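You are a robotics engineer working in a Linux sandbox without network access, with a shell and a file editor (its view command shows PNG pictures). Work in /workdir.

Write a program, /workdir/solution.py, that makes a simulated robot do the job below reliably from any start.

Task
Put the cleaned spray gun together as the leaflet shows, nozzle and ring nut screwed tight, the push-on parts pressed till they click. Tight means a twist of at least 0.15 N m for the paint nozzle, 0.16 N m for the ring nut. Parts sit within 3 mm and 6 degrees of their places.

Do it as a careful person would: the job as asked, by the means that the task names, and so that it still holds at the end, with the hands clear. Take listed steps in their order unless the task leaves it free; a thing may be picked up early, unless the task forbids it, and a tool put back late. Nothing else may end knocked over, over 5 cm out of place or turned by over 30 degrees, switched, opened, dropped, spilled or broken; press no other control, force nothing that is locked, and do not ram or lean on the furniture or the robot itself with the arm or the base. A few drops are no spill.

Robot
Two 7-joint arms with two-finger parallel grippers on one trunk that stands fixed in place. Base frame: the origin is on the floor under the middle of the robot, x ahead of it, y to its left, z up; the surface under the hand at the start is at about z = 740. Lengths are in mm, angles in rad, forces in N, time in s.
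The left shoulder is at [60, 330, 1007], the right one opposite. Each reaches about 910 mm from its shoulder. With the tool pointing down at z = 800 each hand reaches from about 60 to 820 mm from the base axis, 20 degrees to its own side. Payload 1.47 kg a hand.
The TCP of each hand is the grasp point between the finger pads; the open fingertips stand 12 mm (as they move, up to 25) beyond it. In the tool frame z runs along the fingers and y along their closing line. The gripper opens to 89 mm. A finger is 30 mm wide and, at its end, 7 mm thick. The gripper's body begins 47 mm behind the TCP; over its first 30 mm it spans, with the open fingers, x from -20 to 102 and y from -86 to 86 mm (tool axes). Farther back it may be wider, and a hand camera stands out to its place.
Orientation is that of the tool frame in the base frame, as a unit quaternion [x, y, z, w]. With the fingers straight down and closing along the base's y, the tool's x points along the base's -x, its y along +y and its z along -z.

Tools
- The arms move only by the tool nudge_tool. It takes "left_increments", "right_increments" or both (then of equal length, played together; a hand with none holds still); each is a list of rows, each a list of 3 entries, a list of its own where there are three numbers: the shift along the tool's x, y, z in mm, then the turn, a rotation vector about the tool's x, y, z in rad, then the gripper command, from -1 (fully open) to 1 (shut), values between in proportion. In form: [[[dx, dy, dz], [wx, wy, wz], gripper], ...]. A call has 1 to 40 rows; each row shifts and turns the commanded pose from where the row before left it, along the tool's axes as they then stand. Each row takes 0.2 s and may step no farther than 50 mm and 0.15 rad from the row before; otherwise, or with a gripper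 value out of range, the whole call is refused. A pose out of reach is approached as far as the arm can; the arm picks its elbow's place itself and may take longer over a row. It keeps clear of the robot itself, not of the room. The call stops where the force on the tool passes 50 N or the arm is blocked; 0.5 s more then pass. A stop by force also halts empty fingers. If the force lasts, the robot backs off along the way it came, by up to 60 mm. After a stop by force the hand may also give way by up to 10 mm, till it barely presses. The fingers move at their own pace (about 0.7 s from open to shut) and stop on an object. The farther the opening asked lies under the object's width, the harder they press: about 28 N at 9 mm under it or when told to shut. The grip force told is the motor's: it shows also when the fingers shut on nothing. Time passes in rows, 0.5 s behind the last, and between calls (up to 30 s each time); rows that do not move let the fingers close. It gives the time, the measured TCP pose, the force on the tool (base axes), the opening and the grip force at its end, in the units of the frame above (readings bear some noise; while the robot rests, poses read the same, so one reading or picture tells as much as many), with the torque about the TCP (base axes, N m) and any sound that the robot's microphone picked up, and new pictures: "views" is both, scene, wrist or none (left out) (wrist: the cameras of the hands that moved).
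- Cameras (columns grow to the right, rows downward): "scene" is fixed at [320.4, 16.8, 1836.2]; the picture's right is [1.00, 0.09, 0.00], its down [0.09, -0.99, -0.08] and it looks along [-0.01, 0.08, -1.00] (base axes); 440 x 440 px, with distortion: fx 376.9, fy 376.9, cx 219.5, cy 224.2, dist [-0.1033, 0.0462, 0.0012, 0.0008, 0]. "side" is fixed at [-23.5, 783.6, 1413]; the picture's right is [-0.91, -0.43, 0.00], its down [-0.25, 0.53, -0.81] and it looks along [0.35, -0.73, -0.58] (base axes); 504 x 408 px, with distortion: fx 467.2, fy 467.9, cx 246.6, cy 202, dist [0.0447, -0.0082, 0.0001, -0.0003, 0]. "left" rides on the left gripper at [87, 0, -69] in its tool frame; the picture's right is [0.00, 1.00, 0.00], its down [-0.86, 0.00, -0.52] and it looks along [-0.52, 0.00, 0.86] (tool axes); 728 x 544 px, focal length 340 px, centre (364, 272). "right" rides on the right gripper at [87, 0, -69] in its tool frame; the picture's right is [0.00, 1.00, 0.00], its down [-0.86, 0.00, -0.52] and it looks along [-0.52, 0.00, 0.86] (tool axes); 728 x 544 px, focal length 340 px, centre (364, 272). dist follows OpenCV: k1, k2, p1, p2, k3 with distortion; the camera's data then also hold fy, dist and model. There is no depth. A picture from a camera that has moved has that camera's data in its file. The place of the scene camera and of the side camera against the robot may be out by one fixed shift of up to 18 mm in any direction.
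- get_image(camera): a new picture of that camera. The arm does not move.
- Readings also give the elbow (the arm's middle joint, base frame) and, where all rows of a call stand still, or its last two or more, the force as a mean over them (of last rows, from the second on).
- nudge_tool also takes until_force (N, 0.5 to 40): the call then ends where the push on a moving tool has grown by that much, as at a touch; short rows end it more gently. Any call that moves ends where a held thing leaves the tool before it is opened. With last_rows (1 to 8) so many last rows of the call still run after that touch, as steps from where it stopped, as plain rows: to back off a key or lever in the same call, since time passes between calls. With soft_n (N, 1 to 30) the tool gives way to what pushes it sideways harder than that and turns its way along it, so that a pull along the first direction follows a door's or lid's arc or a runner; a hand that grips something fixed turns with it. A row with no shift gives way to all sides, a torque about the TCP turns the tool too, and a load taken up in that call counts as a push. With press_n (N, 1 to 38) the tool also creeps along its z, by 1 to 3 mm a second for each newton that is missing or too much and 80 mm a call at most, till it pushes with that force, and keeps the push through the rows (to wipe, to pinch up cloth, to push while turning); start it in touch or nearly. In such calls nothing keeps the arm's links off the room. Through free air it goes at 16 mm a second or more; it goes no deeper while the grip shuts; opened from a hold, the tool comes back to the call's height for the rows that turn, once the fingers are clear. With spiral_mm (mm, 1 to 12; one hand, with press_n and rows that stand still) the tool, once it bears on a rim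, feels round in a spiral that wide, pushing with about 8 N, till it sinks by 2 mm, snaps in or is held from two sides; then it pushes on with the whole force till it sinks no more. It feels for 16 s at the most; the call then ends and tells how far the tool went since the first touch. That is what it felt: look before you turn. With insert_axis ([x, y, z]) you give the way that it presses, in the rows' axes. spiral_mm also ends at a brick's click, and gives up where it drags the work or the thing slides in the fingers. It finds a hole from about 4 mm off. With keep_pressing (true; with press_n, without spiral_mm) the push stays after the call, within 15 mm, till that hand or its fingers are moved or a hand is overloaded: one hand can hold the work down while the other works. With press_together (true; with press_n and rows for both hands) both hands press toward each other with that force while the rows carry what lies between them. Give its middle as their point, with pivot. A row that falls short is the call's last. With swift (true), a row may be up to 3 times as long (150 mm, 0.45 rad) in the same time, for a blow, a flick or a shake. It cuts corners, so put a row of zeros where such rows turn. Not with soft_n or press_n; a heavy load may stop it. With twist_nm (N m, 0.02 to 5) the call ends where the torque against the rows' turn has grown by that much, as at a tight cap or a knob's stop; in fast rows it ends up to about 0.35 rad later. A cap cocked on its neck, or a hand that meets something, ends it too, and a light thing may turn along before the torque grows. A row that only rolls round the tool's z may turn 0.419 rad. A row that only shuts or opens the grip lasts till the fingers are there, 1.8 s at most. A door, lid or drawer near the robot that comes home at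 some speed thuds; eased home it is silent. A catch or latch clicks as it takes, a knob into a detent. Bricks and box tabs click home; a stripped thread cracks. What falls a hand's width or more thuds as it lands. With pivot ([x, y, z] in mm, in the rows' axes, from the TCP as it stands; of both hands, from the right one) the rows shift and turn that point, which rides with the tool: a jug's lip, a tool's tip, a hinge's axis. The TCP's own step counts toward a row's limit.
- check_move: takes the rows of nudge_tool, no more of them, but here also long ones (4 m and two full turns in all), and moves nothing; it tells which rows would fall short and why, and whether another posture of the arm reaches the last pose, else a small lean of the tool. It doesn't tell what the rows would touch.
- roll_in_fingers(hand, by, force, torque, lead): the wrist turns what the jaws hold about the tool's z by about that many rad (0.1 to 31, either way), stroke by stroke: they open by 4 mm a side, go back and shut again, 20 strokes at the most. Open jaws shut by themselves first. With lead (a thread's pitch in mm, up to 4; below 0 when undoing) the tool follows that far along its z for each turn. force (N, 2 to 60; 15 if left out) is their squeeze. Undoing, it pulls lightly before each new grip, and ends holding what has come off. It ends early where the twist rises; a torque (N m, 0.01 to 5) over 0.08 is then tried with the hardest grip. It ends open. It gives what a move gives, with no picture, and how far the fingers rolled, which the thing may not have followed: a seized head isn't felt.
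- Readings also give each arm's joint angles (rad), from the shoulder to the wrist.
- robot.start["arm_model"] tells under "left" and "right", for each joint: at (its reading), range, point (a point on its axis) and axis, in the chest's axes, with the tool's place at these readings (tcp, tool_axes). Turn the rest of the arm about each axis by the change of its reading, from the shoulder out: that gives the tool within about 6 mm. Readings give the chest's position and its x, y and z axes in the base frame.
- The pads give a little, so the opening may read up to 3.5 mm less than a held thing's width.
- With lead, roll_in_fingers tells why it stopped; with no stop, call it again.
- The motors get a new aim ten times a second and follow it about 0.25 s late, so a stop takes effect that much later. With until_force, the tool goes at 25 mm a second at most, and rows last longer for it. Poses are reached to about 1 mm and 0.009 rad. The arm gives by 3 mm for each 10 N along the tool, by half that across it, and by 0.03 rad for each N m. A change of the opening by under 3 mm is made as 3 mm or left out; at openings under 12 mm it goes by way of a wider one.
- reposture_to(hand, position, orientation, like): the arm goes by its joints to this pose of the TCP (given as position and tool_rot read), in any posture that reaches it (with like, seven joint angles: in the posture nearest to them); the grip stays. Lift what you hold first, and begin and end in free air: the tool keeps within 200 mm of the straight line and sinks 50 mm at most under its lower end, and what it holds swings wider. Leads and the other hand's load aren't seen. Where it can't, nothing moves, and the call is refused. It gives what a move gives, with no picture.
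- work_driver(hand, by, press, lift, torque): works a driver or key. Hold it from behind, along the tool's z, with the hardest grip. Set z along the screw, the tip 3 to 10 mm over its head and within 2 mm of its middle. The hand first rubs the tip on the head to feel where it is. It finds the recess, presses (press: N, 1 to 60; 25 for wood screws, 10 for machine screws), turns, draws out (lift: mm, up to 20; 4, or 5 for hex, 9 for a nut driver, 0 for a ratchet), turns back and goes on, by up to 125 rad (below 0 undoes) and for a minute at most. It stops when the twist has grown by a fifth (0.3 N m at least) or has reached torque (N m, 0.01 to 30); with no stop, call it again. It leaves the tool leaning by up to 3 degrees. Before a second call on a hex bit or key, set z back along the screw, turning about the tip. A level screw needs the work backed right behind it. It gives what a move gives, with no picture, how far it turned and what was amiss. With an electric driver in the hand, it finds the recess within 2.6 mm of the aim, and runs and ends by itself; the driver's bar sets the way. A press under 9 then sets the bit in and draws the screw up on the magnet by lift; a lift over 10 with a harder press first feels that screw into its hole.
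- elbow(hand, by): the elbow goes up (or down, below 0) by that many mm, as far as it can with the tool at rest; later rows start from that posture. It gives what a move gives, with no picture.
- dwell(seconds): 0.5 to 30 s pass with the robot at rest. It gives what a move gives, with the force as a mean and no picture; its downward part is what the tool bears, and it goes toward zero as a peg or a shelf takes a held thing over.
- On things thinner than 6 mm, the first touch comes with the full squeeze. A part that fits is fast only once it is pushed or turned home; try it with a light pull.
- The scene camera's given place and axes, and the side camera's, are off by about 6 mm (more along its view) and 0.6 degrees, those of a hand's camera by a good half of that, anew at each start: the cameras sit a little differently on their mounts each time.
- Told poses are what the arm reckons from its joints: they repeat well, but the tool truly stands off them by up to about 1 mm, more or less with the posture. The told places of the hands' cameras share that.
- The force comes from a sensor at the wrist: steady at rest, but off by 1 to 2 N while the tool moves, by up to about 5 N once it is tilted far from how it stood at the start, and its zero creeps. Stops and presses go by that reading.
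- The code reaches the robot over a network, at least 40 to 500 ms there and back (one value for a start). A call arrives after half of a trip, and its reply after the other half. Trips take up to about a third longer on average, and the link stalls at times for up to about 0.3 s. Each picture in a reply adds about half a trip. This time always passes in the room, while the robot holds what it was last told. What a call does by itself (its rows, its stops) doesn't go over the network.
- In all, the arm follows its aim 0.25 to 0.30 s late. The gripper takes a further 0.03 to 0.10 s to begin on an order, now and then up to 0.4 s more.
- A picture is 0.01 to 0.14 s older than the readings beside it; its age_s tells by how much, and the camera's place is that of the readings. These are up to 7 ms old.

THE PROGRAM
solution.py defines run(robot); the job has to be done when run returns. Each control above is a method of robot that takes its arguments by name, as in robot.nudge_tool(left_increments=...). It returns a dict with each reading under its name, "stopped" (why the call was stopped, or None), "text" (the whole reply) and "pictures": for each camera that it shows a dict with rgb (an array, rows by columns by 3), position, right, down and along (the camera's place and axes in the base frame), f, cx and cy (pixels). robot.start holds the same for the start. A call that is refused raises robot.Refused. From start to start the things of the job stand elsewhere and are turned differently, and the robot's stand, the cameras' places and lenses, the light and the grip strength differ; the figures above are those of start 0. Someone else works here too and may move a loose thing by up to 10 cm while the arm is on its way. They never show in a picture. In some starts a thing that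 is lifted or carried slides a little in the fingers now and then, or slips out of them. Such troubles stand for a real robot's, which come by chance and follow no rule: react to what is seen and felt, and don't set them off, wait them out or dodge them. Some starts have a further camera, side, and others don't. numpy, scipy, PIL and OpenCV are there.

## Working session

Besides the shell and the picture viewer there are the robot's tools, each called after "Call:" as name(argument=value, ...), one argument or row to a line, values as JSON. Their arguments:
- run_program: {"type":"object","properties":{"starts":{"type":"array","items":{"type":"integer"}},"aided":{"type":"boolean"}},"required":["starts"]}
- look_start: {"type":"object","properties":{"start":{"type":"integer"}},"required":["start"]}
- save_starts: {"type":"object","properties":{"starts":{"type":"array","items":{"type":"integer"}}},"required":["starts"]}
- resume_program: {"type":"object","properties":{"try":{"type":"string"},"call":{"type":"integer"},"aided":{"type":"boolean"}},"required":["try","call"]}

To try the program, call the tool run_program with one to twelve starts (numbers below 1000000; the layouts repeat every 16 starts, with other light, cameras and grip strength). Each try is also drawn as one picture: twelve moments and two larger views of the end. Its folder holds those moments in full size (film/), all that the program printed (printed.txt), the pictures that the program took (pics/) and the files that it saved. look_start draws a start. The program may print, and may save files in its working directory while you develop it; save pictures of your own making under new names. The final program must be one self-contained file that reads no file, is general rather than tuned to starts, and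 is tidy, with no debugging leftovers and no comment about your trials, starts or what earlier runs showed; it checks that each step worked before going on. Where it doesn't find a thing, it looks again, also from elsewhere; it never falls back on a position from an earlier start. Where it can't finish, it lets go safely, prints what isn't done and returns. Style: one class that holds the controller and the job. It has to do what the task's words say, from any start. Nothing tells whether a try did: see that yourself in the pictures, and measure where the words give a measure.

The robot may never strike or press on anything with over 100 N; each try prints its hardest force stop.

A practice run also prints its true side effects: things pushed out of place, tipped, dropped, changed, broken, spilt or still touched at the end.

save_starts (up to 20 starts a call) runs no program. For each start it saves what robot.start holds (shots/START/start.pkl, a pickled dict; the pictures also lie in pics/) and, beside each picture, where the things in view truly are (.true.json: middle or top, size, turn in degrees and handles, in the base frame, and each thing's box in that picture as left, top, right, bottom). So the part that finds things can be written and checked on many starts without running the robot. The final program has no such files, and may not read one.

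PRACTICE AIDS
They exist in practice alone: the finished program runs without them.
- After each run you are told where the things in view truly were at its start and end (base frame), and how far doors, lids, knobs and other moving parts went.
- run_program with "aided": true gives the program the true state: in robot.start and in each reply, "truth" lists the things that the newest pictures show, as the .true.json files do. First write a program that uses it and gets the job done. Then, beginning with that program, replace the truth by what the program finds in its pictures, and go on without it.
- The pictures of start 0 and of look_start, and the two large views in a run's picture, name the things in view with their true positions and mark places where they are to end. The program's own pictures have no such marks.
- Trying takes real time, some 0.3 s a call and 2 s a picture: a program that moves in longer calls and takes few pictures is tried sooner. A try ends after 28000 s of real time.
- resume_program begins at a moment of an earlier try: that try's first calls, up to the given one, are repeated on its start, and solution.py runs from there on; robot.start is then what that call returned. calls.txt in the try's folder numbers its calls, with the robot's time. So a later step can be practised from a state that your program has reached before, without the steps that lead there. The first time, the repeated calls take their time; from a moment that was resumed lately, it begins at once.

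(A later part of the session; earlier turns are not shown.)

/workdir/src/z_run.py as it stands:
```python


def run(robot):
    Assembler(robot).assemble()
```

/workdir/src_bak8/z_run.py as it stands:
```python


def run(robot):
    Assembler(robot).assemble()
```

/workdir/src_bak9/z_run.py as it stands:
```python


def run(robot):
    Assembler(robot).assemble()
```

```bash
cd /workdir && ls && wc -l src/*.py && cat build.py && cat cfg rs
```

```text
__pycache__
base.py
build.py
callof
cfg
chk
dev0.py
devbase.py
f
g
lg
lib.py
pics
rs
runs
s
shots
solution.py
src
src_bak1
src_bak2
src_bak3
src_bak4
src_bak5
src_bak6
src_bak7
src_bak8
src_bak9
start0
tmp
   298 src/a_geometry.py
   206 src/b_models.py
   285 src/c_vision.py
   110 src/d_grasps.py
   169 src/e_controller.py
    36 src/f_bench.py
   253 src/g_finding.py
   263 src/h_planning.py
   482 src/i_handling.py
   108 src/j_job.py
     4 src/z_run.py
  2214 total
import glob,sys
src=''.join(open(f).read() for f in sorted(glob.glob('/workdir/src/[a-y]_*.py')))
if len(sys.argv)>1: src+='\n\n'+open('/workdir/devbase.py').read()+open(sys.argv[1]).read()
else: src=''.join(l for l in src.splitlines(True) if not l.strip().startswith("print('"))+open('/workdir/src/z_run.py').read()
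open('/workdir/solution.py','w').write(src); compile(src,'s','exec'); print(src.count('\n'),'lines')
#!/bin/bash
# cfg 'RESUME' SEED 'DROPS'
cd /workdir; sed -i '/^RESUME=/,$d' tmp/drop.py; echo "RESUME=$1;SEED=$2
DROPS=${3:-[n.split()[1] for n in PARTS]}" >> tmp/drop.py; python3 build.py tmp/drop.py
#!/bin/bash
# rs CKRUN PART STOP : dev build that takes up a run whose PART has just fallen
cd /workdir; sed -i '/^RESUME=/,$d' tmp/res.py; echo "RESUME=['/workdir/runs/$1/my/ck_$2.ck','$3']" >> tmp/res.py; python3 build.py tmp/res.py
```

```bash
cd /workdir && cat src/h_planning.py
```

```text
    # ------------------------------------------------------------ planning

    def floor(self):
        return placed(TABLE + MATS + HOLDERS + GUN_REST[:1], self.gun)

    def obstacles(self, without=None):
        shape = placed(hull(GUN[:4]) + GUN_REST[1:] + NEIGHBOURS, self.gun) + self.leaflet
        for name, pose in {**self.loose, **self.fitted}.items():
            if name != without:
                shape += placed(hull(PARTS[name].shape), pose)
        return shape

    def awkwardness(self, hand, tool):
        """A cost for a leaning tool, a wrist near its stop or the shoulder, a reach across, and a pose that failed."""
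        lean = lean_of(tool)
        twist = np.degrees(abs(wrap(lean_and_azimuth(tool)[1] - self.bearing(hand, tool))))
        folded = 280 - norm(self.wrist(hand, tool))
        failed = sum(other == hand and norm(old[:3, 3] - tool[:3, 3]) < 70 and norm(turn_of(inv(old) @ tool)) < 0.35
                     for other, old in self.failed)
        return (lean / 12 + (lean / 35) ** 2 + twist / 300 + (max(twist - 110, 0) / 25) ** 2 + 3 * failed
                + max(overreach(hand, tool[:3, 3]) + 50, 0) / 150 + (max(folded, 0) / 35) ** 2)

    def seatings(self, hand, name, held):
        """Yield (cost, tool pose) for letting go of a held part on the gun, cheapest first."""
        part = PARTS[name]
        seat = self.gun @ part.seat @ frame((0, 0, part.short))
        poses = [seat, seat @ frame(turn=np.pi * UP)] if name == CAP else spun(seat)
        tools = [pose @ inv(held) for pose in poses]
        solids = packed(self.obstacles(name) + self.floor())

        def cost(tool):
            way = [shifted(tool, back * seat[:3, 2]) for back in (16 if name == GASKET else 5, part.lead + 15)]
            return crowding(clearance(solids, way + [backed(tool, RETREAT)], part.width + 8)), tool

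        return cheapest([(self.awkwardness(hand, tool), tool) for tool in tools if lean_of(tool) < 100], cost)

    def free_spot(self, hand, name):
        """A level place on the bench with room all round, not too far across for a hand."""
        spots = apply(self.gun, [(x, y, 0) for x in range(-160, 121, 20) for y in range(-320, 401, 20)])
        around = (spots[:, None] + (length_of(name) / 2 + 25) * circle(12) + 40 * UP).reshape(-1, 3)
        heights = 40 - distances(packed(self.floor()), around, 45).reshape(len(spots), -1)
        room = distances(packed(self.obstacles(name) + placed(HOLDERS, self.gun)), spots + 20 * UP, 90)
        way = 0.03 * norm(spots - self.gun[:3, 3], axis=1) + 0.3 * np.maximum(overreach(hand, spots) - 120, 0)
        best = (room - 50 * np.ptp(heights, axis=1) - way).argmax()
        return spots[best] + heights[best].max() * UP

    def layings(self, hand, name, held, spot):
        """Yield (cost, tool pose) for setting a held part down at a spot, as near to its seat's bearing as may be."""
        part = PARTS[name]
        radius, length = radius_of(name), length_of(name)
        poses = [frame(spot + radius * UP, (0, 0, yaw)) @ frame(turn=(np.pi / 2, 0, 0)) @ frame(-length / 2 * UP)
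                 for yaw in radians(np.arange(0, 360, 45))] if name != SEAL else []
        poses += [frame(spot)] if name not in (GASKET, TUBE) else []
        solids, floor = packed(self.obstacles(name) + placed(HOLDERS, self.gun)), packed(self.floor())
        seat_axis, options = (self.gun @ part.seat)[:3, 2], []
        for pose in poses:
            guess = (14 if self.laid_down else 2) * angle_between(pose[:3, 2], seat_axis)
            if seat_axis[2] - pose[2, 2] > 0.5:    # it will have to be taken slantwise, from its top end
                again = pointing_down(spot + 10 * UP, np.arctan2(-pose[1, 2], -pose[0, 2]), 0.8)
                guess += min(crowding(clearance(solids, [backed(again, 25), backed(again, 70)], part.width + 10)), 6)
            tools = [turned_pose @ inv(held) for turned_pose in spun(pose)]
            options += [(guess + self.awkwardness(hand, tool), tool) for tool in tools if tool[2, 2] < -0.45]

        def cost(tool):
            if clearance(floor, [shifted(tool, UP)], part.width + 6) < 0:
                return np.inf, None
            return crowding(clearance(solids, [tool, backed(tool, RETREAT)], part.width + 10)), tool

        return cheapest(options, cost)

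    def lift(self, name, tool, pose, solids):
        """The cost and the shifts of the freest way to lift a part: off its seat, or up and back along the tool."""
        if self.over_its_seat(name, pose):
            seat = self.gun @ PARTS[name].seat
            return 0, [max(PARTS[name].lead + 6 - (inv(seat) @ pose)[2, 3], 3) * seat[:3, 2]]
        load, ways = apply(pose, skin(name))[::5], []
        for rise in (12, 3, 25):
            shifts = [rise * UP - back * tool[:3, 2] for back in (0, 10, 20, 35, 55)]
            gap = distances(solids, (load + np.array(shifts)[:, None]).reshape(-1, 3), 2).min()
            room = clearance(solids, [shifted(tool, by) for by in shifts[1:]], PARTS[name].width)
            room = min(room, max(6 + 2 * gap, 1.5))
            ways.append((crowding(room), len(ways), shifts[::4]))
            if room > 7:
                break
        return min(ways)[::2]

    def grasps(self, name, direct):
        """Yield (cost, (hand, grasp, hold, goal)) for a loose part, best first; goal: on the gun if direct."""
        part, pose = PARTS[name], self.loose[name]
        shape = self.obstacles(name) + ([] if self.in_holder(name, pose) else placed(HOLDERS, self.gun))
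        solids, floor, everything = packed(shape), packed(self.floor()), packed(shape + self.floor())
        middle = middle_of(name, pose)[None]
        spots = {} if direct else {hand: self.free_spot(hand, name) for hand in HANDS}

        @lru_cache(None)
        def onward(hand, held):
            held = np.reshape(held, (4, 4))
            goals = self.seatings(hand, name, held) if direct else self.layings(hand, name, held, spots[hand])
            return next(goals, (np.inf, None))

        def cost(option):
            hand, slant, turned_pose = option
            index = firmest_hold(name, turned_pose, slant, everything, direct)
            if index is None:
                return np.inf, None
            held, firmness = holds(name, slant)[0][index], holds(name, slant)[1][index]
            tool = turned_pose @ inv(held)
            hover = backed(tool, HOVER)
            way = [backed(tool, by) for by in (0, 20, 40)] + [shifted(hover, up * UP) for up in (0, 40, 80, 140)]
            extra = crowding(clearance(solids, way, part.width + 10))
            if extra == np.inf or clearance(floor, [backed(tool, 4)], part.width + 10) < 1:
                return np.inf, None
            extra += self.lift(name, tool, turned_pose, everything)[0]
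            extra += 8 * (1 - firmness) + 3 * hidden(shape, middle, (hover @ MOUNT)[:3, 3])[0]
            extra += 30 * ((tool @ MOUNT)[2, 3] < middle[0, 2] + 20)
            held = inv(tool) @ pose if name == CAP else held
            further, goal = onward(hand, tuple(held.flat))
            return extra + further, (hand, tool, held, goal)

        options = []
        for slant in (0, 180, 30, 38) if name == GASKET else range(-90, 91, 15) if direct else range(-180, 180, 15):
            for turned_pose in spun(pose):
                tool = turned_pose @ inv(holds(name, slant)[0][0])
                if lean_of(tool) < 62:
                    options += [(self.awkwardness(hand, tool), (hand, slant, turned_pose)) for hand in HANDS]
        return cheapest(options, cost)

    def plan_pick(self, name, aside=False):
        """The hand, its pose and its hold for taking a part, and whether that hold is to put it on the gun; or None."""
        limits = (40, 55, 60) if self.laid_down or name == SEAL else (16, 30, 60)
        for direct, limit in [(False, 55)] if aside else zip((True, False, True), limits):
            for cost, (hand, tool, held, goal) in islice(self.grasps(name, direct), 25):
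                if cost > limit:
                    break
                self.take_over(hand)
                hover = backed(tool, HOVER)
                way = [raised(hover, HIGH), hover, tool, raised(tool, HIGH), raised(goal, HIGH), goal]
                if self.reachable(hand, way + [backed(goal, RETREAT + 15)]):
                    return hand, tool, held, direct
        cost, hand, tool = self.any_grip(name)
        return (hand, tool, inv(tool) @ self.loose[name], False) if cost < 50 else None

    def handiest(self, hands, name, tools, width):
        """The cost, hand and pose of the best of some (cost, tool pose) pairs that is in reach."""
        solids, floor = packed(self.obstacles(name)), packed(self.floor())
        options = []
        for cost, tool in tools:
            cost += min(crowding(clearance(solids, [shifted(tool, 3 * UP)], width)), 99)
            cost += 99 * (clearance(floor, [shifted(tool, UP)], width) < 0)
            options += [(cost + self.awkwardness(hand, tool), hand, tool) for hand in hands]
        options.sort(key=lambda option: option[0])
        for cost, hand, tool in options[:12]:
            self.take_over(hand)
            if cost > 50 or self.reachable(hand, [raised(tool, HIGH), tool]):
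                return cost, hand, tool
        return min(options, key=lambda option: option[0], default=(np.inf, None, None))

    def from_above(self, hands, name, point, width, azimuths=radians(np.arange(0, 360, 15)), leans=((0, 0, 0),)):
        """The cost, hand and pose of the handiest tool whose fingers are lowest at a point."""
        tools = []
        for azimuth, lean in product(azimuths, leans):
            tool = frame(turn=lean) @ pointing_down((0, 0, 0), azimuth)
            tips = apply(tool, fingertip_edges(width))
            tools.append((0, shifted(tool, point - tips[tips[:, 2] < tips[:, 2].min() + 1].mean(0))))
        return self.handiest(hands, name, tools, width)

    def any_grip(self, name):
        """The cost, hand and pose for carrying a part into the open: from above if it stands, else by its ends."""
        pose, floor, width = self.loose[name], packed(self.floor()), length_of(name) + 10
        if abs(pose[2, 2]) > 0.98 and name not in (SEAL, GASKET):
            point = apply(pose, np.mean(PARTS[name].zone) * UP) - 3 * UP
            return self.from_above(HANDS, name, point, PARTS[name].width + 10)
        if abs(pose[2, 2]) > 0.3 or width > OPEN:
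            return np.inf, None, None
        along = np.arctan2(pose[1, 2], pose[0, 2])
        tips = np.vstack([fingertip_edges(length_of(name)), fingertip_edges(width)])
        places = np.array(list(product(range(-22, 23), [0], range(-8, 5))))
        outside = norm(np.maximum(np.stack([abs(places[:, 0]) - 11, 4 - places[:, 2]]), 0), axis=0)
        order = [i for i in np.argsort(outside) if outside[i] < radius_of(name) + 1]
        tools = []
        for side, lean in product((-1, 1), radians(np.arange(-60, 61, 10))):
            turn = frame(middle_of(name, pose), along * UP) @ frame(turn=(lean, 0, 0))
            tool = backed(turn @ pointing_down((0, 0, 0), side * np.pi / 2), fingertip(length_of(name)))
            clear = (i for i in order if distances(floor, apply(tool, tips + places[i]), 2).min() > 1.2)
            tools += [(2 * outside[i], tool @ frame(places[i])) for i in islice(clear, 1)]
        return self.handiest(HANDS, name, tools, width)

    def way_out(self, name, tool):
        """The level shift that drags a part farthest from what hems it in, or None."""
        points = apply(self.loose[name], skin(name))
        middle, floor = points.mean(0), packed(self.floor())
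        steps = [(kind, at, figures) for kind, at, figures in self.floor()
                 if apply(at, bounds(kind, figures)[1])[2] > points[:, 2].min() + 3]
        solids = packed(self.obstacles(name) + steps)
        ways = []
        for by in 45 * circle(16):
            gaps = [distances(solids, points + share * by, 20).min() for share in np.linspace(0, 1, 6)]
            if (min(gaps) > min(gaps[0], 2) - 0.2 and distances(floor, middle[None] + 2 * by, 50)[0] < 50
                    and clearance(solids, [shifted(tool, by / 2), shifted(tool, by)], 0) > 2):
                ways.append((gaps[-1] + distances(solids, middle[None] + by + 90 * UP, 150)[0] / 2, len(ways), by))
        return max(ways, default=[None])[-1]

    def plan_drag(self, name):
        """The hand, its pose on the crest of a part or on its most open side, and the shift to drag it by; or None."""
        points = apply(self.loose[name], skin(name))
        room = distances(packed(self.obstacles(name)), points, 90)
        for side in (room >= room.min(), room > room.max() - 8):
            crest = side & (points[:, 2] > points[side, 2].max() - 1)
            top = (points[crest].mean(0) + points[crest][room[crest].argmax()]) / 2
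            cost, hand, tool = self.from_above(HANDS, name, top, 0, leans=np.vstack([0 * UP, 0.45 * circle(8)]))
            by = self.way_out(name, tool) if cost < 50 else None
            if by is not None:
                return hand, tool, by
        return None

    def neighbours(self, name):
        """The loose parts that may be in the way of fingers that reach for a part, nearest first."""
        own = packed(placed(PARTS[name].shape, self.loose[name]))
        gaps = {other: distances(own, apply(pose, skin(other)), 40).min() for other, pose in self.loose.items()
                if other not in (name, SEAL) and self.lies_free(other)}
        return sorted((other for other in gaps if gaps[other] < 40), key=gaps.get)

    def route(self, hand, goal):
        """Waypoints to a goal, by the lowest height at which the hand and its load clear everything."""
        start, hold = self.aim[hand], self.hold
        solids = packed(self.obstacles() + self.floor())
        load = apply(hold.pose, surface(PARTS[hold.name].shape, 6)) if hold else np.zeros((1, 3))

        def room(tool):
            return clearance(solids, [tool], self.width(hand), distances(solids, apply(tool, load), 15).min())

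        needed = min(room(start), room(goal)) - 1
        for height in TABLE_HEIGHT + np.arange(135, 340, 25):
            waypoints = [raised(start, height), raised(goal, height), goal]
            if all(room(tool) >= needed for tool in self.path(hand, waypoints, 25, 0.2)):
                break
        return waypoints

    def take_over(self, hand):
        """Give the work to a hand, unwound if its wrist has bent over, and get the other out of its way."""
        self.park(HANDS[hand == "left"])
        if self.reading[hand + "_joint angles"][5] < 0 and not self.hold:
            self.park(hand)
        self.hand = hand

    def go(self, hand, waypoints):
        """Move through free air; an empty hand that falls short is sent to its parking place, to set out afresh."""
        if not self.move(hand, waypoints, 40):
            self.failed.append((hand, waypoints[-1]))
            if not self.reading["stopped"] and not self.hold:
                self.move(hand, [backed(self.aim[hand], 30)], 15)
                self.park(hand)
            raise Setback("the hand didn't get there")

    def travel(self, hand, goal):
        """Go to a pose by a clear route; where the arm falls short, it sets out afresh from its parking place."""
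        self.take_over(hand)
        if not self.move(hand, self.route(hand, goal), 40):
            if self.reading["stopped"]:
                raise Setback("the hand was stopped on its way")
            self.park(hand)
            self.go(hand, self.route(hand, goal))
```

```bash
cd /workdir && cat src/d_grasps.py
```

```text
# ---------------------------------------------------------------- ways for a part to lie and to be held

@lru_cache(None)
def attitudes(name):
    """Poses about its middle in which a part may lie: on either end, propped up, or on its side."""
    ends = [0] if name in ENDS_ALIKE else [0, np.pi]
    turns = [frame(turn=tilt) @ frame(turn=(end, 0, 0)) for end in ends
             for tilt in ((0, 0, 0), (0.3, 0, 0), (-0.3, 0, 0), (0, 0.3, 0), (0, -0.3, 0))]
    if radius_of(name) > length_of(name):
        turns += [frame(turn=tilt * way) for tilt in (0.7, 1.1) for way in circle(12)]
    step = 7.5 if name == TUBE else 15
    dips = {"paint nozzle": (0, 0.45), "valve stem": (-0.15, 0.2)}.get(name, (0,))
    turns += [frame(turn=yaw * UP) @ frame(turn=(np.pi / 2 + dip, 0, 0))
              for yaw in radians(np.arange(0, 180 * len(ends), step)) for dip in dips]
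    return [turn @ frame(-length_of(name) / 2 * UP) for turn in turns]


@lru_cache(None)
def leanings(name):
    """Poses about its middle in which a part may lean on something: with its axis any way."""
    step = 8 if name == TUBE else 15
    tilts = radians(np.arange(step, 91 if name in ENDS_ALIKE else 180, step))
    return [frame(turn=tilt * way) @ frame(-length_of(name) / 2 * UP)
            for tilt in tilts for way in circle(int(360 / step * np.sin(tilt)) + 2)]


@lru_cache(None)
def holds(name, slant):
    """Poses of a part in the tool frame, its axis slanted towards the camera, firmest first.

    Gives the poses, their firmness (1 is full), and whether each serves to set the part down and to put it on.
    """
    if name == GASKET:    # by its faces, with the camera to either side, or slantwise by its wall
        by_faces = slant in (0, 180)
        pose = (frame(turn=radians(slant) * UP) @ PINCH if by_faces
                else frame((-15, 0, fingertip(8)), (0, -radians(slant), 0)) @ inv(WALL))
        return pose[None], np.ones(1), np.array([[True, by_faces]])
    part = PARTS[name]
    sin, cos = np.sin(radians(slant)), np.cos(radians(slant))
    middle = np.mean(part.zone)
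    along = np.linspace(*part.zone, 25) - middle
    length = part.zone[1] - part.zone[0]
    across, depth = [grid.reshape(-1, 1) for grid in np.meshgrid(np.arange(-18.0, 19), np.arange(-12, 16.1, 0.5))]
    inside = np.clip(np.minimum(15 - abs(across + along * sin), depth + along * cos - 0.5), 0, 3) / 3
    firmness = np.minimum(inside.mean(1) * length / min(length, 9), 1)
    offside = abs(((across + along * sin) * inside).sum(1)) / np.maximum(inside.sum(1), 1e-9)
    merit = firmness + 0.1 * inside.mean(1) - 0.002 * offside - 0.0005 * depth[:, 0]
    x, z = np.array([(x, 0) for x in range(-15, 16)] + [(x, z) for x in (-15, 15) for z in range(1, 60)]).T
    heights, sideways = middle + (x - across) * sin + (z - depth) * cos, (x - across) * cos - (z - depth) * sin
    over = ((heights >= part.ledge[0]) | (abs(sideways) > part.ledge[1])).all(1)
    serves = np.stack([(heights > 1.2).all(1) | (abs(slant) > 60 or name == SEAL), over], 1)
    order = [i for i in np.argsort(-merit) if firmness[i] > 0.2]
    poses = np.tile(frame(turn=(0, -radians(slant), 0)) @ frame((0, 0, middle), (np.pi, 0, 0)), (len(order), 1, 1))
    poses[:, 0, 3] += across[order, 0]
    poses[:, 2, 3] += fingertip(part.width) - depth[order, 0]
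    return poses, firmness[order], serves[order]


def firmest_hold(name, pose, slant, floor, direct):
    """Which of the holds is the firmest that keeps the fingers off the floor and, if direct, off the gun."""
    part = PARTS[name]
    poses, _, serves = holds(name, slant)
    allowed = np.flatnonzero(serves[:, int(direct)])
    tips = np.vstack([fingertip_edges(part.width), fingertip_edges(part.width + 10)])
    tools = pose @ inv(poses[allowed])
    while len(allowed):
        gaps = distances(floor, apply(tools[0], tips), 2)
        if gaps.min() > 1.2:
            return allowed[0]
        still = distances(floor, apply(tools[0], tips[gaps.argmin()]) + tools[:, :3, 3] - tools[0, :3, 3], 2) > 1.2
        still[0] = False
        allowed, tools = allowed[still], tools[still]
    return None


def spun(pose, step=15):
    """The pose turned about its own axis in steps, beginning with its y level."""
    level = np.cross(UP, pose[:3, 2]) if abs(pose[2, 2]) < 0.995 else np.array([0.0, 1.0, 0.0])
    first = np.arctan2(-level @ pose[:3, 0], level @ pose[:3, 1])
    return [pose @ frame(turn=(0, 0, first + spin)) for spin in radians(np.arange(0, 360, step))]


def lean_of(tool):
    return np.degrees(angle_between(tool[:3, 2], -UP))


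def overreach(hand, points):
    """How far points lie on the other hand's side."""
    return points[..., 1] * (-1 if hand == "left" else 1)


def crowding(room):
    """The cost of passing this near to things."""
    return max(8 - room, 0) ** 2 / 6 if room > 1 else np.inf


def cheapest(options, true_cost):
    """Yield (cost, option) in order of true cost, which is worked out late and is never under the guessed one."""
    queue = [(guess, index, False, option) for index, (guess, option) in enumerate(options)]
    heapq.heapify(queue)
    while queue:
        cost, index, known, option = heapq.heappop(queue)
        if known:
            yield cost, option
            continue
        extra, option = true_cost(option)
        if extra < np.inf:
            heapq.heappush(queue, (cost + extra, index, True, option))
```

```bash
cd /workdir && cat src/i_handling.py
```

```text
    # ------------------------------------------------------------ taking and holding

    def approach(self, hand, name, tool, width):
        """Come up to a grasp, looking at the part on the way; gives the grasp as the part really lies."""
        pose = planned = self.loose[name]
        views = [self.overlook(hand, middle_of(name, pose))]
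        self.watch(views[0], pose[:3, 3])
        self.grip(hand, width)
        for back in (HOVER, 25):
            self.go(hand, self.route(hand, backed(tool, back)) if back == HOVER else [backed(tool, back)])
            views.append(self.look(hand))
            self.watch(views[-1], pose[:3, 3])
            cover = self.cover(name)
            starts = pose, sweep(PARTS[name].shape, pose, views, 7.5, cover)[0]
            found = [self.locate(name, start, views) for start in starts]
            if name not in ENDS_ALIKE and name not in DARK_BAND:
                other_way, score = self.locate(name, reversed_pose(name, found[1][0]), views)
                found.append((other_way, score - 0.02))
            self.loose[name] = max(found, key=lambda item: item[1] + overlap(name, item[0], views, cover) / 2)[0]
            tool, pose = onto(pose, self.loose[name]) @ tool, self.loose[name]
            if norm(pose[:3, 3] - planned[:3, 3]) > 5 or angle_between(pose[:3, 2], planned[:3, 2]) > 0.15:
                raise Setback("it doesn't lie as planned")
        return tool

    def pick(self, name):
        """Take a loose part, if need be in a hold that only serves to lay it down another way."""
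        stuck = self.lies_free(name) and self.times_missed(name, self.loose[name]) == 2
        plan = None if stuck else self.plan_pick(name)
        if plan:
            self.take(name, *plan)
        elif not self.make_way(name):
            self.miss(name, self.loose[name])
            raise Setback("there is no way to take it")

    def make_way(self, name):
        """Set aside what hems a part in, or drag the one or the other into the open; tells whether either was tried."""
        neighbours = self.neighbours(name)
        for other in neighbours:
            plan = self.plan_pick(other, aside=True)
            if plan:
                self.take(other, *plan)
                return True
        for part in [name] * self.lies_free(name) + neighbours:
            plan = self.plan_drag(part)
            if plan:
                self.drag_out(part, *plan)
                return True
        return False

    def take(self, name, hand, tool, held, direct):
        """Grip a loose part as planned, and lift it."""
        part, pose, free = PARTS[name], self.loose[name], self.lies_free(name)
        self.loose[name] = tool @ held
        by_ends = abs(held[1, 2]) > 0.7
        width = (length_of(name) if by_ends else part.width) + 10
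        lift = self.lift(name, tool, self.loose[name], packed(self.obstacles(name) + self.floor()))[1]
        if self.over_its_seat(name, self.loose[name]):
            self.take_over(hand)
            self.grip(hand, width)
            self.go(hand, self.route(hand, backed(tool, HOVER)) + [backed(tool, 20)])
        else:
            tool = self.approach(hand, name, tool, width)
        if name == GASKET and free and by_ends:    # it sags on its rim
            tool = backed(tool, -1.2 * (1 + self.times_missed(name, pose)))
        if not self.move(hand, [tool], 4, until_force=3):
            self.miss(name, self.loose[name])
            raise Setback("the fingers met something")
        if name == GASKET and not by_ends:    # lying flat, it holds only if its whole wall is gripped
            self.touch_down(hand, 0.4)
        self.close_on(hand, name, held)
        self.tries = 3 * direct
        if not self.move(hand, [shifted(self.aim[hand], by) for by in lift], 3 if name == SEAL else 12):
            raise Setback("it can't be lifted")
        self.held_in(self.look(hand))

    def touch_down(self, hand, spare):
        """Lower the fingertips till they meet the bench, and lift them again by a little."""
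        self.move(hand, [shifted(self.aim[hand], -7 * UP)], 0.6, until_force=2)
        self.look(hand)
        self.move(hand, [shifted(self.aim[hand], spare * UP)])

    def drag_out(self, name, hand, tool, by):
        """Draw a part that can't be gripped where it lies into the open, with the fingertips on top of it."""
        tool = shifted(tool, (self.approach(hand, name, tool, 0) - tool)[:3, 3])
        pose = self.loose[name]
        self.miss(name, pose)
        depth = np.ptp(apply(pose, skin(name))[:, 2])
        if not self.move(hand, [shifted(tool, 4 * UP), shifted(tool, -depth * UP)], 1.5, until_force=2):
            self.shift(hand, -2 * UP)
            print('   pressing', self.force(hand), self.aim[hand][2, 3] - tool[2, 3], by)
            self.move(hand, [shifted(self.aim[hand], by)], 3, until_force=15)
            self.strayed[name] = shifted(pose, by)
        self.move(hand, [backed(self.aim[hand], 6), backed(self.aim[hand], RETREAT)], 5)

    def close_on(self, hand, name, held):
        """Grip a part and see how it sits, while the floor still vouches for its height."""
        part = PARTS[name]
        for width in (part.width - 4.5,) if name == SEAL else (part.width - 3, 0):
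            self.grip(hand, width)
        view = self.look(hand)
        expected = inv(view["tool"]) @ self.loose[name]
        grip, axis = np.mean(part.zone) * UP, expected[:3, 2]
        middle = apply(expected, grip) * (1, 0, 1) + apply(held, grip) * (0, 1, 0)
        squared = axis * ((0, 1, 0) if abs(held[1, 2]) > 0.7 else (1, name == SEAL, 1))
        expected = frame(middle, swing(axis, squared)) @ frame(turn=turn_of(expected)) @ frame(-grip)
        cover = self.cover(name)
        pose = fit(part.shape, view["tool"] @ expected, [view], (1, 0.5, 0.05, 0.005, 0.005, 0.02), cover,
                   axes=view["tool"][:3, :3])
        pose = inv(view["tool"]) @ pose
        self.hold = Hold(name, pose, *self.in_fingers(name, pose, view, cover))
        del self.loose[name]
        self.check_grip()

    def check_grip(self):
        """Give the held part up if it has left the fingers."""
        if self.width(self.hand) < 2.5 or self.reading[self.hand + "_grasp_force"] < 2:
            hold, self.hold = self.hold, None
            self.miss(hold.name, self.tool(self.hand) @ hold.pose)
            raise Setback("it isn't in the fingers")

    def in_fingers(self, name, guess, view, cover=()):
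        """A held part's pose in the tool frame as one view gives it, and the view's support for that."""
        shape, axes = PARTS[name].shape, view["tool"][:3, :3]
        leeway = 2, 0.5, 2, 0.1 if name == SEAL else 0.01, 0.15, 0.1 if name == CAP else 0.02
        starts = view["tool"] @ guess, slide(shape, view["tool"] @ guess, view, 10, axes[:, 0], cover)[0]
        fits = [fit(shape, start, [view], leeway, cover, (5, 4, 3, 2, 1.5, 1.5), axes, starts[0]) for start in starts]
        return max(((inv(view["tool"]) @ pose, support(shape, pose, [view], cover)[0]) for pose in fits),
                   key=lambda item: item[1])

    def held_in(self, view):
        """Where the held part is; follows it if the view shows that it has slid in the fingers."""
        self.check_grip()
        hold = self.hold
        name, part, cover = hold.name, PARTS[hold.name], self.cover(hold.name)
        stayed = support(part.shape, view["tool"] @ hold.seen, [view], cover)[0]
        seen, score = self.in_fingers(name, hold.seen, view, cover)
        if score < min(0.3, 0.7 * hold.score):
            grip = apply(hold.seen, np.mean(part.zone) * UP)
            guesses = [frame(grip + (x, 0, z), (0, turn, 0)) @ frame(-grip) @ hold.seen
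                       for x in (-8, 0, 8) for z in (-8, 0, 8) for turn in radians(np.arange(-30, 31, 15))]
            slid = [slide(part.shape, view["tool"] @ guess, view, 14, view["tool"][:3, 0], cover) for guess in guesses]
            fits = [self.in_fingers(name, inv(view["tool"]) @ pose, view, cover)
                    for pose, _ in sorted(slid, key=lambda item: -item[1])[:4]]
            best = max(fits, key=lambda item: item[1])
            seen, score = best if best[1] > max(score + 0.12, 0.38) else (seen, score)
        print('   track stayed %.2f score %.2f' % (stayed, score))
        if score > stayed + 0.06:
            self.hold = Hold(name, seen @ inv(hold.seen) @ hold.pose, seen, hold.score)
        return view["tool"] @ self.hold.pose

    def let_go(self, hand):
        """Open the fingers and draw back."""
        name, pose = self.hold.name, self.tool(hand) @ self.hold.pose
        self.grip(hand, max(PARTS[name].width, self.width(hand)) + (7 if name == GASKET else 9))
        self.hold, self.strayed[name] = None, pose
        self.move(hand, [backed(self.aim[hand], RETREAT)], 15)

    def lay_down(self, hand):
        """Set the held part down on a free spot."""
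        name = self.hold.name
        spot = self.free_spot(hand, name)
        ways = (tool for _, tool in islice(self.layings(hand, name, self.hold.pose, spot), 12)
                if self.reachable(hand, self.route(hand, tool)))
        as_it_is = frame(turn=turn_of(self.aim[hand]))
        lowest = min(apply(as_it_is @ self.hold.pose, skin(name))[:, 2].min(), -30)
        tool = next(ways, shifted(as_it_is, spot - lowest * UP))
        self.travel(hand, shifted(tool, 25 * UP))
        pose = self.held_in(self.look(hand))
        gap = min(apply(pose, skin(name))[:, 2].min() - spot[2], 60)
        self.move(hand, [shifted(self.aim[hand], -(gap + 15) * UP)], 1.5, until_force=3)
        self.let_go(hand)
        self.laid_down = True

    # ------------------------------------------------------------ putting on

    def seat_in(self, view, name, load):
        """The seat of a part as a view shows the gun; the stem's is wherever the spring has come to stand."""
        shape, cover = list(GUN), placed(GUN_REST, self.gun) + load
        for other, pose in self.fitted.items():
            if other == TUBE:
                shape += placed(PARTS[other].shape, PARTS[other].seat)
            else:
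                cover += placed(PARTS[other].shape, pose)
        gun = fit(shape, self.gun, [view], (1, 1, 0.2, 0.002, 0.002, 0.002), cover, (4, 3, 2, 1.5))
        seat = gun @ PARTS[name].seat
        if name == "valve stem":
            top = apply(self.fitted["valve spring"], length_of("valve spring") * UP)
            seat = shifted(seat, (top - self.gun[:3, 3]) * (1, 1, 0))
        return seat

    def bring(self, hand):
        """Carry the held part to its seat's axis."""
        name, part = self.hold.name, PARTS[self.hold.name]
        axis = (self.gun @ part.seat)[:3, 2]
        for _, tool in islice(self.seatings(hand, name, self.hold.pose), 12):
            goal = shifted(tool, (part.lead + 16 - part.short) * axis)
            if self.reachable(hand, self.route(hand, goal) + [tool, backed(tool, RETREAT + 15)]):
                return self.travel(hand, goal)
        self.lay_down(hand)
        raise Setback("it can't be put on as it is held")

    def line_up(self, hand):
        """Set the held part square to its seat and just clear of the gun; gives the seat."""
        name, part, planned = self.hold.name, PARTS[self.hold.name], self.hold.pose
        for _ in range(5):
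            view = self.look(hand)
            pose = self.held_in(view)
            if angle_between(planned[:3, 2], self.hold.pose[:3, 2]) > 0.2 and name != SEAL:
                raise Setback("it has turned in the fingers")
            seat = self.seat_in(view, name, placed(part.shape, pose))
            goal = seat @ frame((0, 0, part.lead + 4))
            if name == GASKET:    # it is hung on a little high, so that the finger clears the flange
                goal = shifted(goal, max(PINCH[2, 3] + 0.5 - self.hold.pose[2, 3], 0.5) * -view["tool"][:3, 2])
            correction = onto(pose, goal)
            if name == CAP:
                yaw = wrap(turn_of(inv(goal) @ correction @ pose)[2], np.pi)
                correction = goal @ frame(turn=-yaw * UP) @ inv(goal) @ correction
            self.go(hand, [correction @ self.aim[hand]])
            if norm(goal[:3, 3] - pose[:3, 3]) < 1.0:
                break
        return seat

    def height(self, hand, seat):
        """How far the held part is over its seat."""
        return (inv(seat) @ self.tool(hand) @ self.hold.pose)[2, 3]

    def insert(self, hand, seat):
        """Lead the held part in till it bears, feeling for the way where it lands on a rim; tells whether it is in."""
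        name, part, axis = self.hold.name, PARTS[self.hold.name], seat[:3, 2]
        goal = shifted(self.aim[hand], (part.short - 2 - self.height(hand, seat)) * axis)
        self.move(hand, [goal], 1.0, until_force=3 if name == SEAL else 7)
        self.held_in(self.look(hand))
        if self.height(hand, seat) > part.guided:
            self.call("nudge_tool", **{hand + "_increments": self.rows(hand, [np.eye(4)] * 3)}, press_n=10,
                      spiral_mm=4, insert_axis=(-axis @ self.aim[hand][:3, :3]).tolist())
            pose = self.held_in(self.look(hand))
            if name == TUBE:
                self.move(hand, [onto(pose, frame(pose[:3, 3], turn_of(seat))) @ self.aim[hand]], 2)
        print('   inserted to %.1f of' % self.height(hand, seat), part.guided, self.force(hand))
        x, y, height = (inv(seat) @ self.tool(hand) @ self.hold.pose)[:3, 3]
        return height <= part.guided and np.hypot(x, y) < 5.5

    def push(self, hand, way, force):
        """Push along a direction, step by step, till a click or the force is reached, and ease off."""
        start, at, unloaded = self.aim[hand], self.tool(hand)[:3, 3], self.force(hand)
        gone = 0.0
        for _ in range(25):
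            pushing = (unloaded - self.force(hand)) @ way
            if self.clicked or pushing > force or gone > 9 or not self.shift(hand, 1.3 * way):
                break
            gone = (self.tool(hand)[:3, 3] - at) @ way
        print('   pushed %.1f' % gone, self.force(hand), self.clicked)
        self.move(hand, [shifted(start, (gone - 0.5) * way)], 5)

    def put_on(self, hand):
        """Put the held part on the gun and see that it sits there, or lay it down if this hold won't do."""
        name = self.hold.name
        if not self.tries:
            return self.lay_down(hand)
        self.tries -= 1
        if name != SEAL:
            self.bring(hand)
        seat = self.line_up(hand)
        went_on = self.insert(hand, seat)
        if went_on and name in (TUBE, STRAINER):
            self.push(hand, -seat[:3, 2], 26)
            went_on = self.clicked or self.tries < 2
        if not went_on and not self.clicked:
            back = PARTS[name].lead + 12 - self.height(hand, seat)
            self.move(hand, [shifted(self.aim[hand], back * seat[:3, 2])], 5)
            raise Setback("it doesn't go on")
        self.let_go(hand)
        self.check_seat(hand, name, leeway_of(name))

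    def on_seat(self, name, views):
        """The pose on or askew over its seat in which the views show a part best, their support, and the seat."""
        part, cover, coloured = PARTS[name], self.cover(name), TINTS[name] is not GREY and name not in DARK_BAND
        seat = self.seat_in(views[0], name, placed(part.shape, self.gun @ part.seat))
        play = 1.5 if name in SLACK else 0.4
        starts = [seat @ frame(height * UP) for height in np.arange(0, max(part.guided, leeway_of(name)) + 6, 3.0)]
        starts += [horns_found(seat, views)] if name == CAP else []
        poses = [fit(part.shape, start, views, (play, play, 3, 0.04, 0.04, 0.1), cover, axes=seat[:3, :3])
                 for start in starts]
        for pose in askew(name, seat, views) if coloured and len(views) > 1 else []:
            for _ in range(2):
                pose = fit(part.shape, pose, views, (1.5, 1.5, 2, 0.1, 0.1, 0.1), cover)
            poses.append(pose)
        due = {"valve spring": 0.45, STRAINER: 0.1}.get(name, 0.6)
        scores = [support(part.shape, pose, views, cover)[0] - 0.003 * (inv(seat) @ pose)[2, 3]
                  - 0.8 * max(due - colour_share(name, pose, views, cover), 0) for pose in poses]
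        return poses[np.argmax(scores)], max(scores), seat

    def check_seat(self, hand, name, leeway):
        """See that a part is on its seat, or no more than the leeway over it; in doubt, look from two more sides."""
        views = [self.look(hand)]
        while True:
            pose, score, seat = self.on_seat(name, views)
            miss = inv(seat) @ pose
            print('  seat', name, 'score %.2f height %.1f tilt %.1f' % (score, middle_of(name, miss)[2] - length_of(name) / 2, np.degrees(angle_between(miss[:3, 2], UP))), miss[:2, 3], 'yaw', np.degrees(turn_of(miss)[2]).round(1))
            sits = is_seated(name, miss, leeway)
            if len(views) > 1 or sits and score > 0.42 and name != SEAL:
                break
            views += self.views_round(hand, middle_of(name, seat))
        self.fitted.pop(name, None)
        self.strayed.pop(name, None)
        if score > 0.3 and sits:
            self.fitted[name] = pose
            return
        (self.loose if score > 0.36 else self.strayed)[name] = pose
        raise Setback("it doesn't sit in its place")

    def views_round(self, hand, point):
        """Two slanting views of a point on the gun, from either side."""
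        views = []
        for azimuth in self.bearing(hand, pointing_down(point, 0)) + radians([-65, 65]):
            tool = pointing_down(point, azimuth) @ frame((0, 0, -70))
            self.travel(hand, raised(tool, self.gun[2, 3] + 215))
            self.grip(hand, OPEN)
            views.append(self.look(hand))
        return views

    # ------------------------------------------------------------ the seal
    # A grip squashes it flat unless something stands in its hole, and then it keeps its shape.

    def pick_seal(self):
        """Take the seal on from where it is: from its peg to the bench, from there to the stem, then to its seat."""
        pose = self.loose[SEAL]
        if self.over_its_seat(SEAL, pose):
            return self.pick(SEAL)
        middle = middle_of(SEAL, pose)
        floor = middle - distances(packed(self.floor()), middle[None], 30)[0] * UP
        cost, hand, tool = self.from_above(HANDS, SEAL, floor, 41)
        if cost < 50 and abs(pose[2, 2]) > 0.98 and middle[2] - floor[2] > 1 and not self.in_holder(SEAL, pose):
            self.thread_seal(hand, tool)
        elif cost < 50 or self.in_holder(SEAL, pose) or not self.neighbours(SEAL) or not self.make_way(SEAL):
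            self.free_seal(pose)

    def free_seal(self, pose):
        """Move the seal to a level place near by, in a grip too light to squash it."""
        middle, axis = middle_of(SEAL, pose), pose[:3, 2] * np.sign(pose[2, 2])
        slope = axis if axis[2] < 0.98 else self.gun[:3, 0]
        _, hand, tool = self.from_above(HANDS, SEAL, middle - 3.5 * UP, 39, np.arctan2(slope[1], slope[0]) + (0, np.pi))
        self.approach(hand, SEAL, tool, 39)
        tool = shifted(tool, middle_of(SEAL, self.loose[SEAL]) - middle)
        solids, floor = packed(self.obstacles(SEAL) + placed(HOLDERS + SCREWS, self.gun)), packed(self.floor())
        options = []
        for step in np.vstack([42 * circle(18), 65 * circle(18)]):
            around = (middle + step) * (1, 1, 0) + 22 * circle(18) + (self.gun[2, 3] + 40) * UP
            heights = 40 - distances(floor, around, 45)
            goal = shifted(tool, step + (self.gun[2, 3] + heights.max() + 5 - middle[2]) * UP)
            room = clearance(solids, [goal, shifted(tool, step / 2 + 12 * UP)], 41)
            options.append((min(crowding(room), 50) + 5 * np.ptp(heights) + norm(step) / 15, len(options), goal))
        goal = min(options)[2]
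        self.move(hand, [tool], 4, until_force=3)
        asked = 31.0
        for _ in range(8):
            self.grip(hand, asked)
            force = self.reading[hand + "_grasp_force"]
            if 0.25 < force < 1.5:
                break
            asked += 0.25 if force > 1 else -0.3
            self.grip(hand, 37)
        lifted = shifted(self.aim[hand], 6 * UP)
        if self.move(hand, [lifted], 2):
            self.move(hand, [raised(goal, lifted[2, 3]), goal], 12)
        self.strayed[SEAL] = shifted(self.loose.pop(SEAL), self.tool(hand)[:3, 3] - tool[:3, 3])
        self.grip(hand, 39)
        self.move(hand, [backed(self.aim[hand], RETREAT)], 15)

    def thread_seal(self, hand, tool):
        """Take the seal off the bench in a firm grip, and let it go round the tip of the stem."""
        middle = middle_of(SEAL, self.loose[SEAL])
        self.approach(hand, SEAL, tool, 41)
        tool = shifted(tool, middle_of(SEAL, self.loose[SEAL]) - middle)
        self.move(hand, [shifted(tool, 4 * UP)], 4, until_force=3)
        self.touch_down(hand, fingertip(SQUASHED) - fingertip(41) + 0.2)
        self.grip(hand, SQUASHED - 2.5)
        held = frame((0, 0, fingertip(SQUASHED)), (np.pi, 0, 0))
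        self.hold, self.tries = Hold(SEAL, held, held, 0.0), 0
        del self.loose[SEAL]
        self.move(hand, [shifted(self.aim[hand], 10 * UP)], 2)
        self.check_grip()
        tip = apply(self.fitted["valve stem"], length_of("valve stem") * UP)
        tool = self.from_above([hand], SEAL, tip - 2.5 * UP, SQUASHED)[2]
        self.travel(hand, shifted(tool, 15 * UP))
        self.check_grip()
        self.move(hand, [tool], 3)
        self.let_go(hand)

    # ------------------------------------------------------------ making fast

    def over_seat(self, hand, name, height, width):
        """A tool pose whose fingers end at a height on the part's axis; beside a level axis they hang down."""
        seat = self.gun @ PARTS[name].seat
        point, axis = apply(seat, height * UP), seat[:3, 2]
        if axis[2] < 0.5:
            return pointing_down(point + 15 * axis + (fingertip(width) - 7) * UP, np.arctan2(axis[1], axis[0]))
        return self.from_above([hand], name, point, width)[2]

    def press(self, hand, name, force):
        """Press a part home with the fingers."""
        axis, width = (self.gun @ PARTS[name].seat)[:3, 2], PUSH_ON[name]
        tool = self.over_seat(hand, name, length_of(name) + leeway_of(name) + 3, width)
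        self.grip(hand, width)
        self.travel(hand, tool)
        self.look(hand)
        self.move(hand, [tool, shifted(tool, -(leeway_of(name) + 5) * axis)], 1.0, until_force=2.5)
        self.push(hand, -axis, force)
        self.move(hand, [shifted(self.aim[hand], 6 * axis)], 5)
        self.move(hand, [backed(self.aim[hand], RETREAT)], 15)
        self.grip(hand, max(width, PARTS[name].width + 9))

    def screw(self, hand, name):
        """Turn a threaded part down till it is tight."""
        part, pitch = PARTS[name], PITCH[name]
        height = (inv(self.gun @ part.seat) @ self.fitted[name])[2, 3]
        tool = self.over_seat(hand, name, height + max(part.ledge[0], 1.5), part.width + 14)
        tool = shifted(tool, (fingertip(part.width) - fingertip(part.width + 14)) * UP)
        self.grip(hand, part.width + 14)
        self.travel(hand, backed(tool, RETREAT))
        seat = self.seat_in(self.look(hand), name, [])
        self.go(hand, [shifted(tool, seat[:3, 3] - (self.gun @ part.seat)[:3, 3])])
        tight = False
        for _ in range(3):
            reply = self.call("roll_in_fingers", hand=hand, by=14, force=15, torque=TIGHT, lead=pitch)
            tight = "rose to the torque" in str(reply["stopped"])
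            if reply["stopped"]:
                break
        self.look(hand)
        self.opening[hand] = part.width + 14
        self.move(hand, [backed(self.aim[hand], RETREAT)], 15)
        if not tight:
            raise Setback("it doesn't get tight")

    def take_gasket_off(self, hand):
        """Draw the gasket to the spigot's end by its rim and take it by its faces, to go on the other way round."""
        seat, width = self.gun @ PARTS[GASKET].seat, 2 * radius_of(GASKET)
        axis, tool = seat[:3, 2], self.over_seat(hand, GASKET, 1.3, width)
        self.grip(hand, width + 10)
        self.travel(hand, backed(tool, RETREAT))
        for _ in range(4):
            short = 9.3 - (inv(seat) @ self.on_seat(GASKET, [self.look(hand)])[0])[2, 3]
            print('   gasket short', short)
            if short < 1.2:
                break
            self.move(hand, [tool], 4, until_force=3)
            self.grip(hand, width - 3)
            self.move(hand, [shifted(self.aim[hand], short * axis)], 1.5, until_force=20)
            self.grip(hand, width + 10)
            self.move(hand, [backed(self.aim[hand], RETREAT), backed(tool, RETREAT)], 15)
        self.move(hand, [backed(self.aim[hand], 10)])
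        tool = pointing_down(apply(seat, 14.2 * UP) + (PINCH[2, 3] - 0.9) * UP, np.arctan2(axis[0], -axis[1]))
        self.loose[GASKET] = tool @ PINCH
        self.grip(hand, 12)
        self.go(hand, [backed(tool, 25)])
        shift = self.seat_in(self.look(hand), GASKET, [])[:3, 3] - seat[:3, 3]
        self.go(hand, [shifted(backed(tool, 12), shift)])
        self.move(hand, [shifted(tool, shift)], 1.5, until_force=3)
        self.close_on(hand, GASKET, PINCH)
        self.tries = 3
        self.go(hand, [shifted(self.aim[hand], 12 * axis)])

    def make_fast(self, hand, name):
        """Click or screw a part home, as its kind asks; one that won't click is taken off again."""
        if name == SEAL:
            self.press(hand, name, 6)
        elif name in PUSH_ON:
            for _ in range(2):
                if not self.clicked:
                    self.press(hand, name, 32)
            if not self.clicked:
                self.check_seat(hand, name, leeway_of(name))
                self.loose[name] = self.fitted.pop(name)
                if name == GASKET:
                    self.take_gasket_off(hand)
                raise Setback("it doesn't click")
        elif name in PITCH:
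            self.screw(hand, name)
        else:
            return
        self.check_seat(hand, name, 2.0)
```

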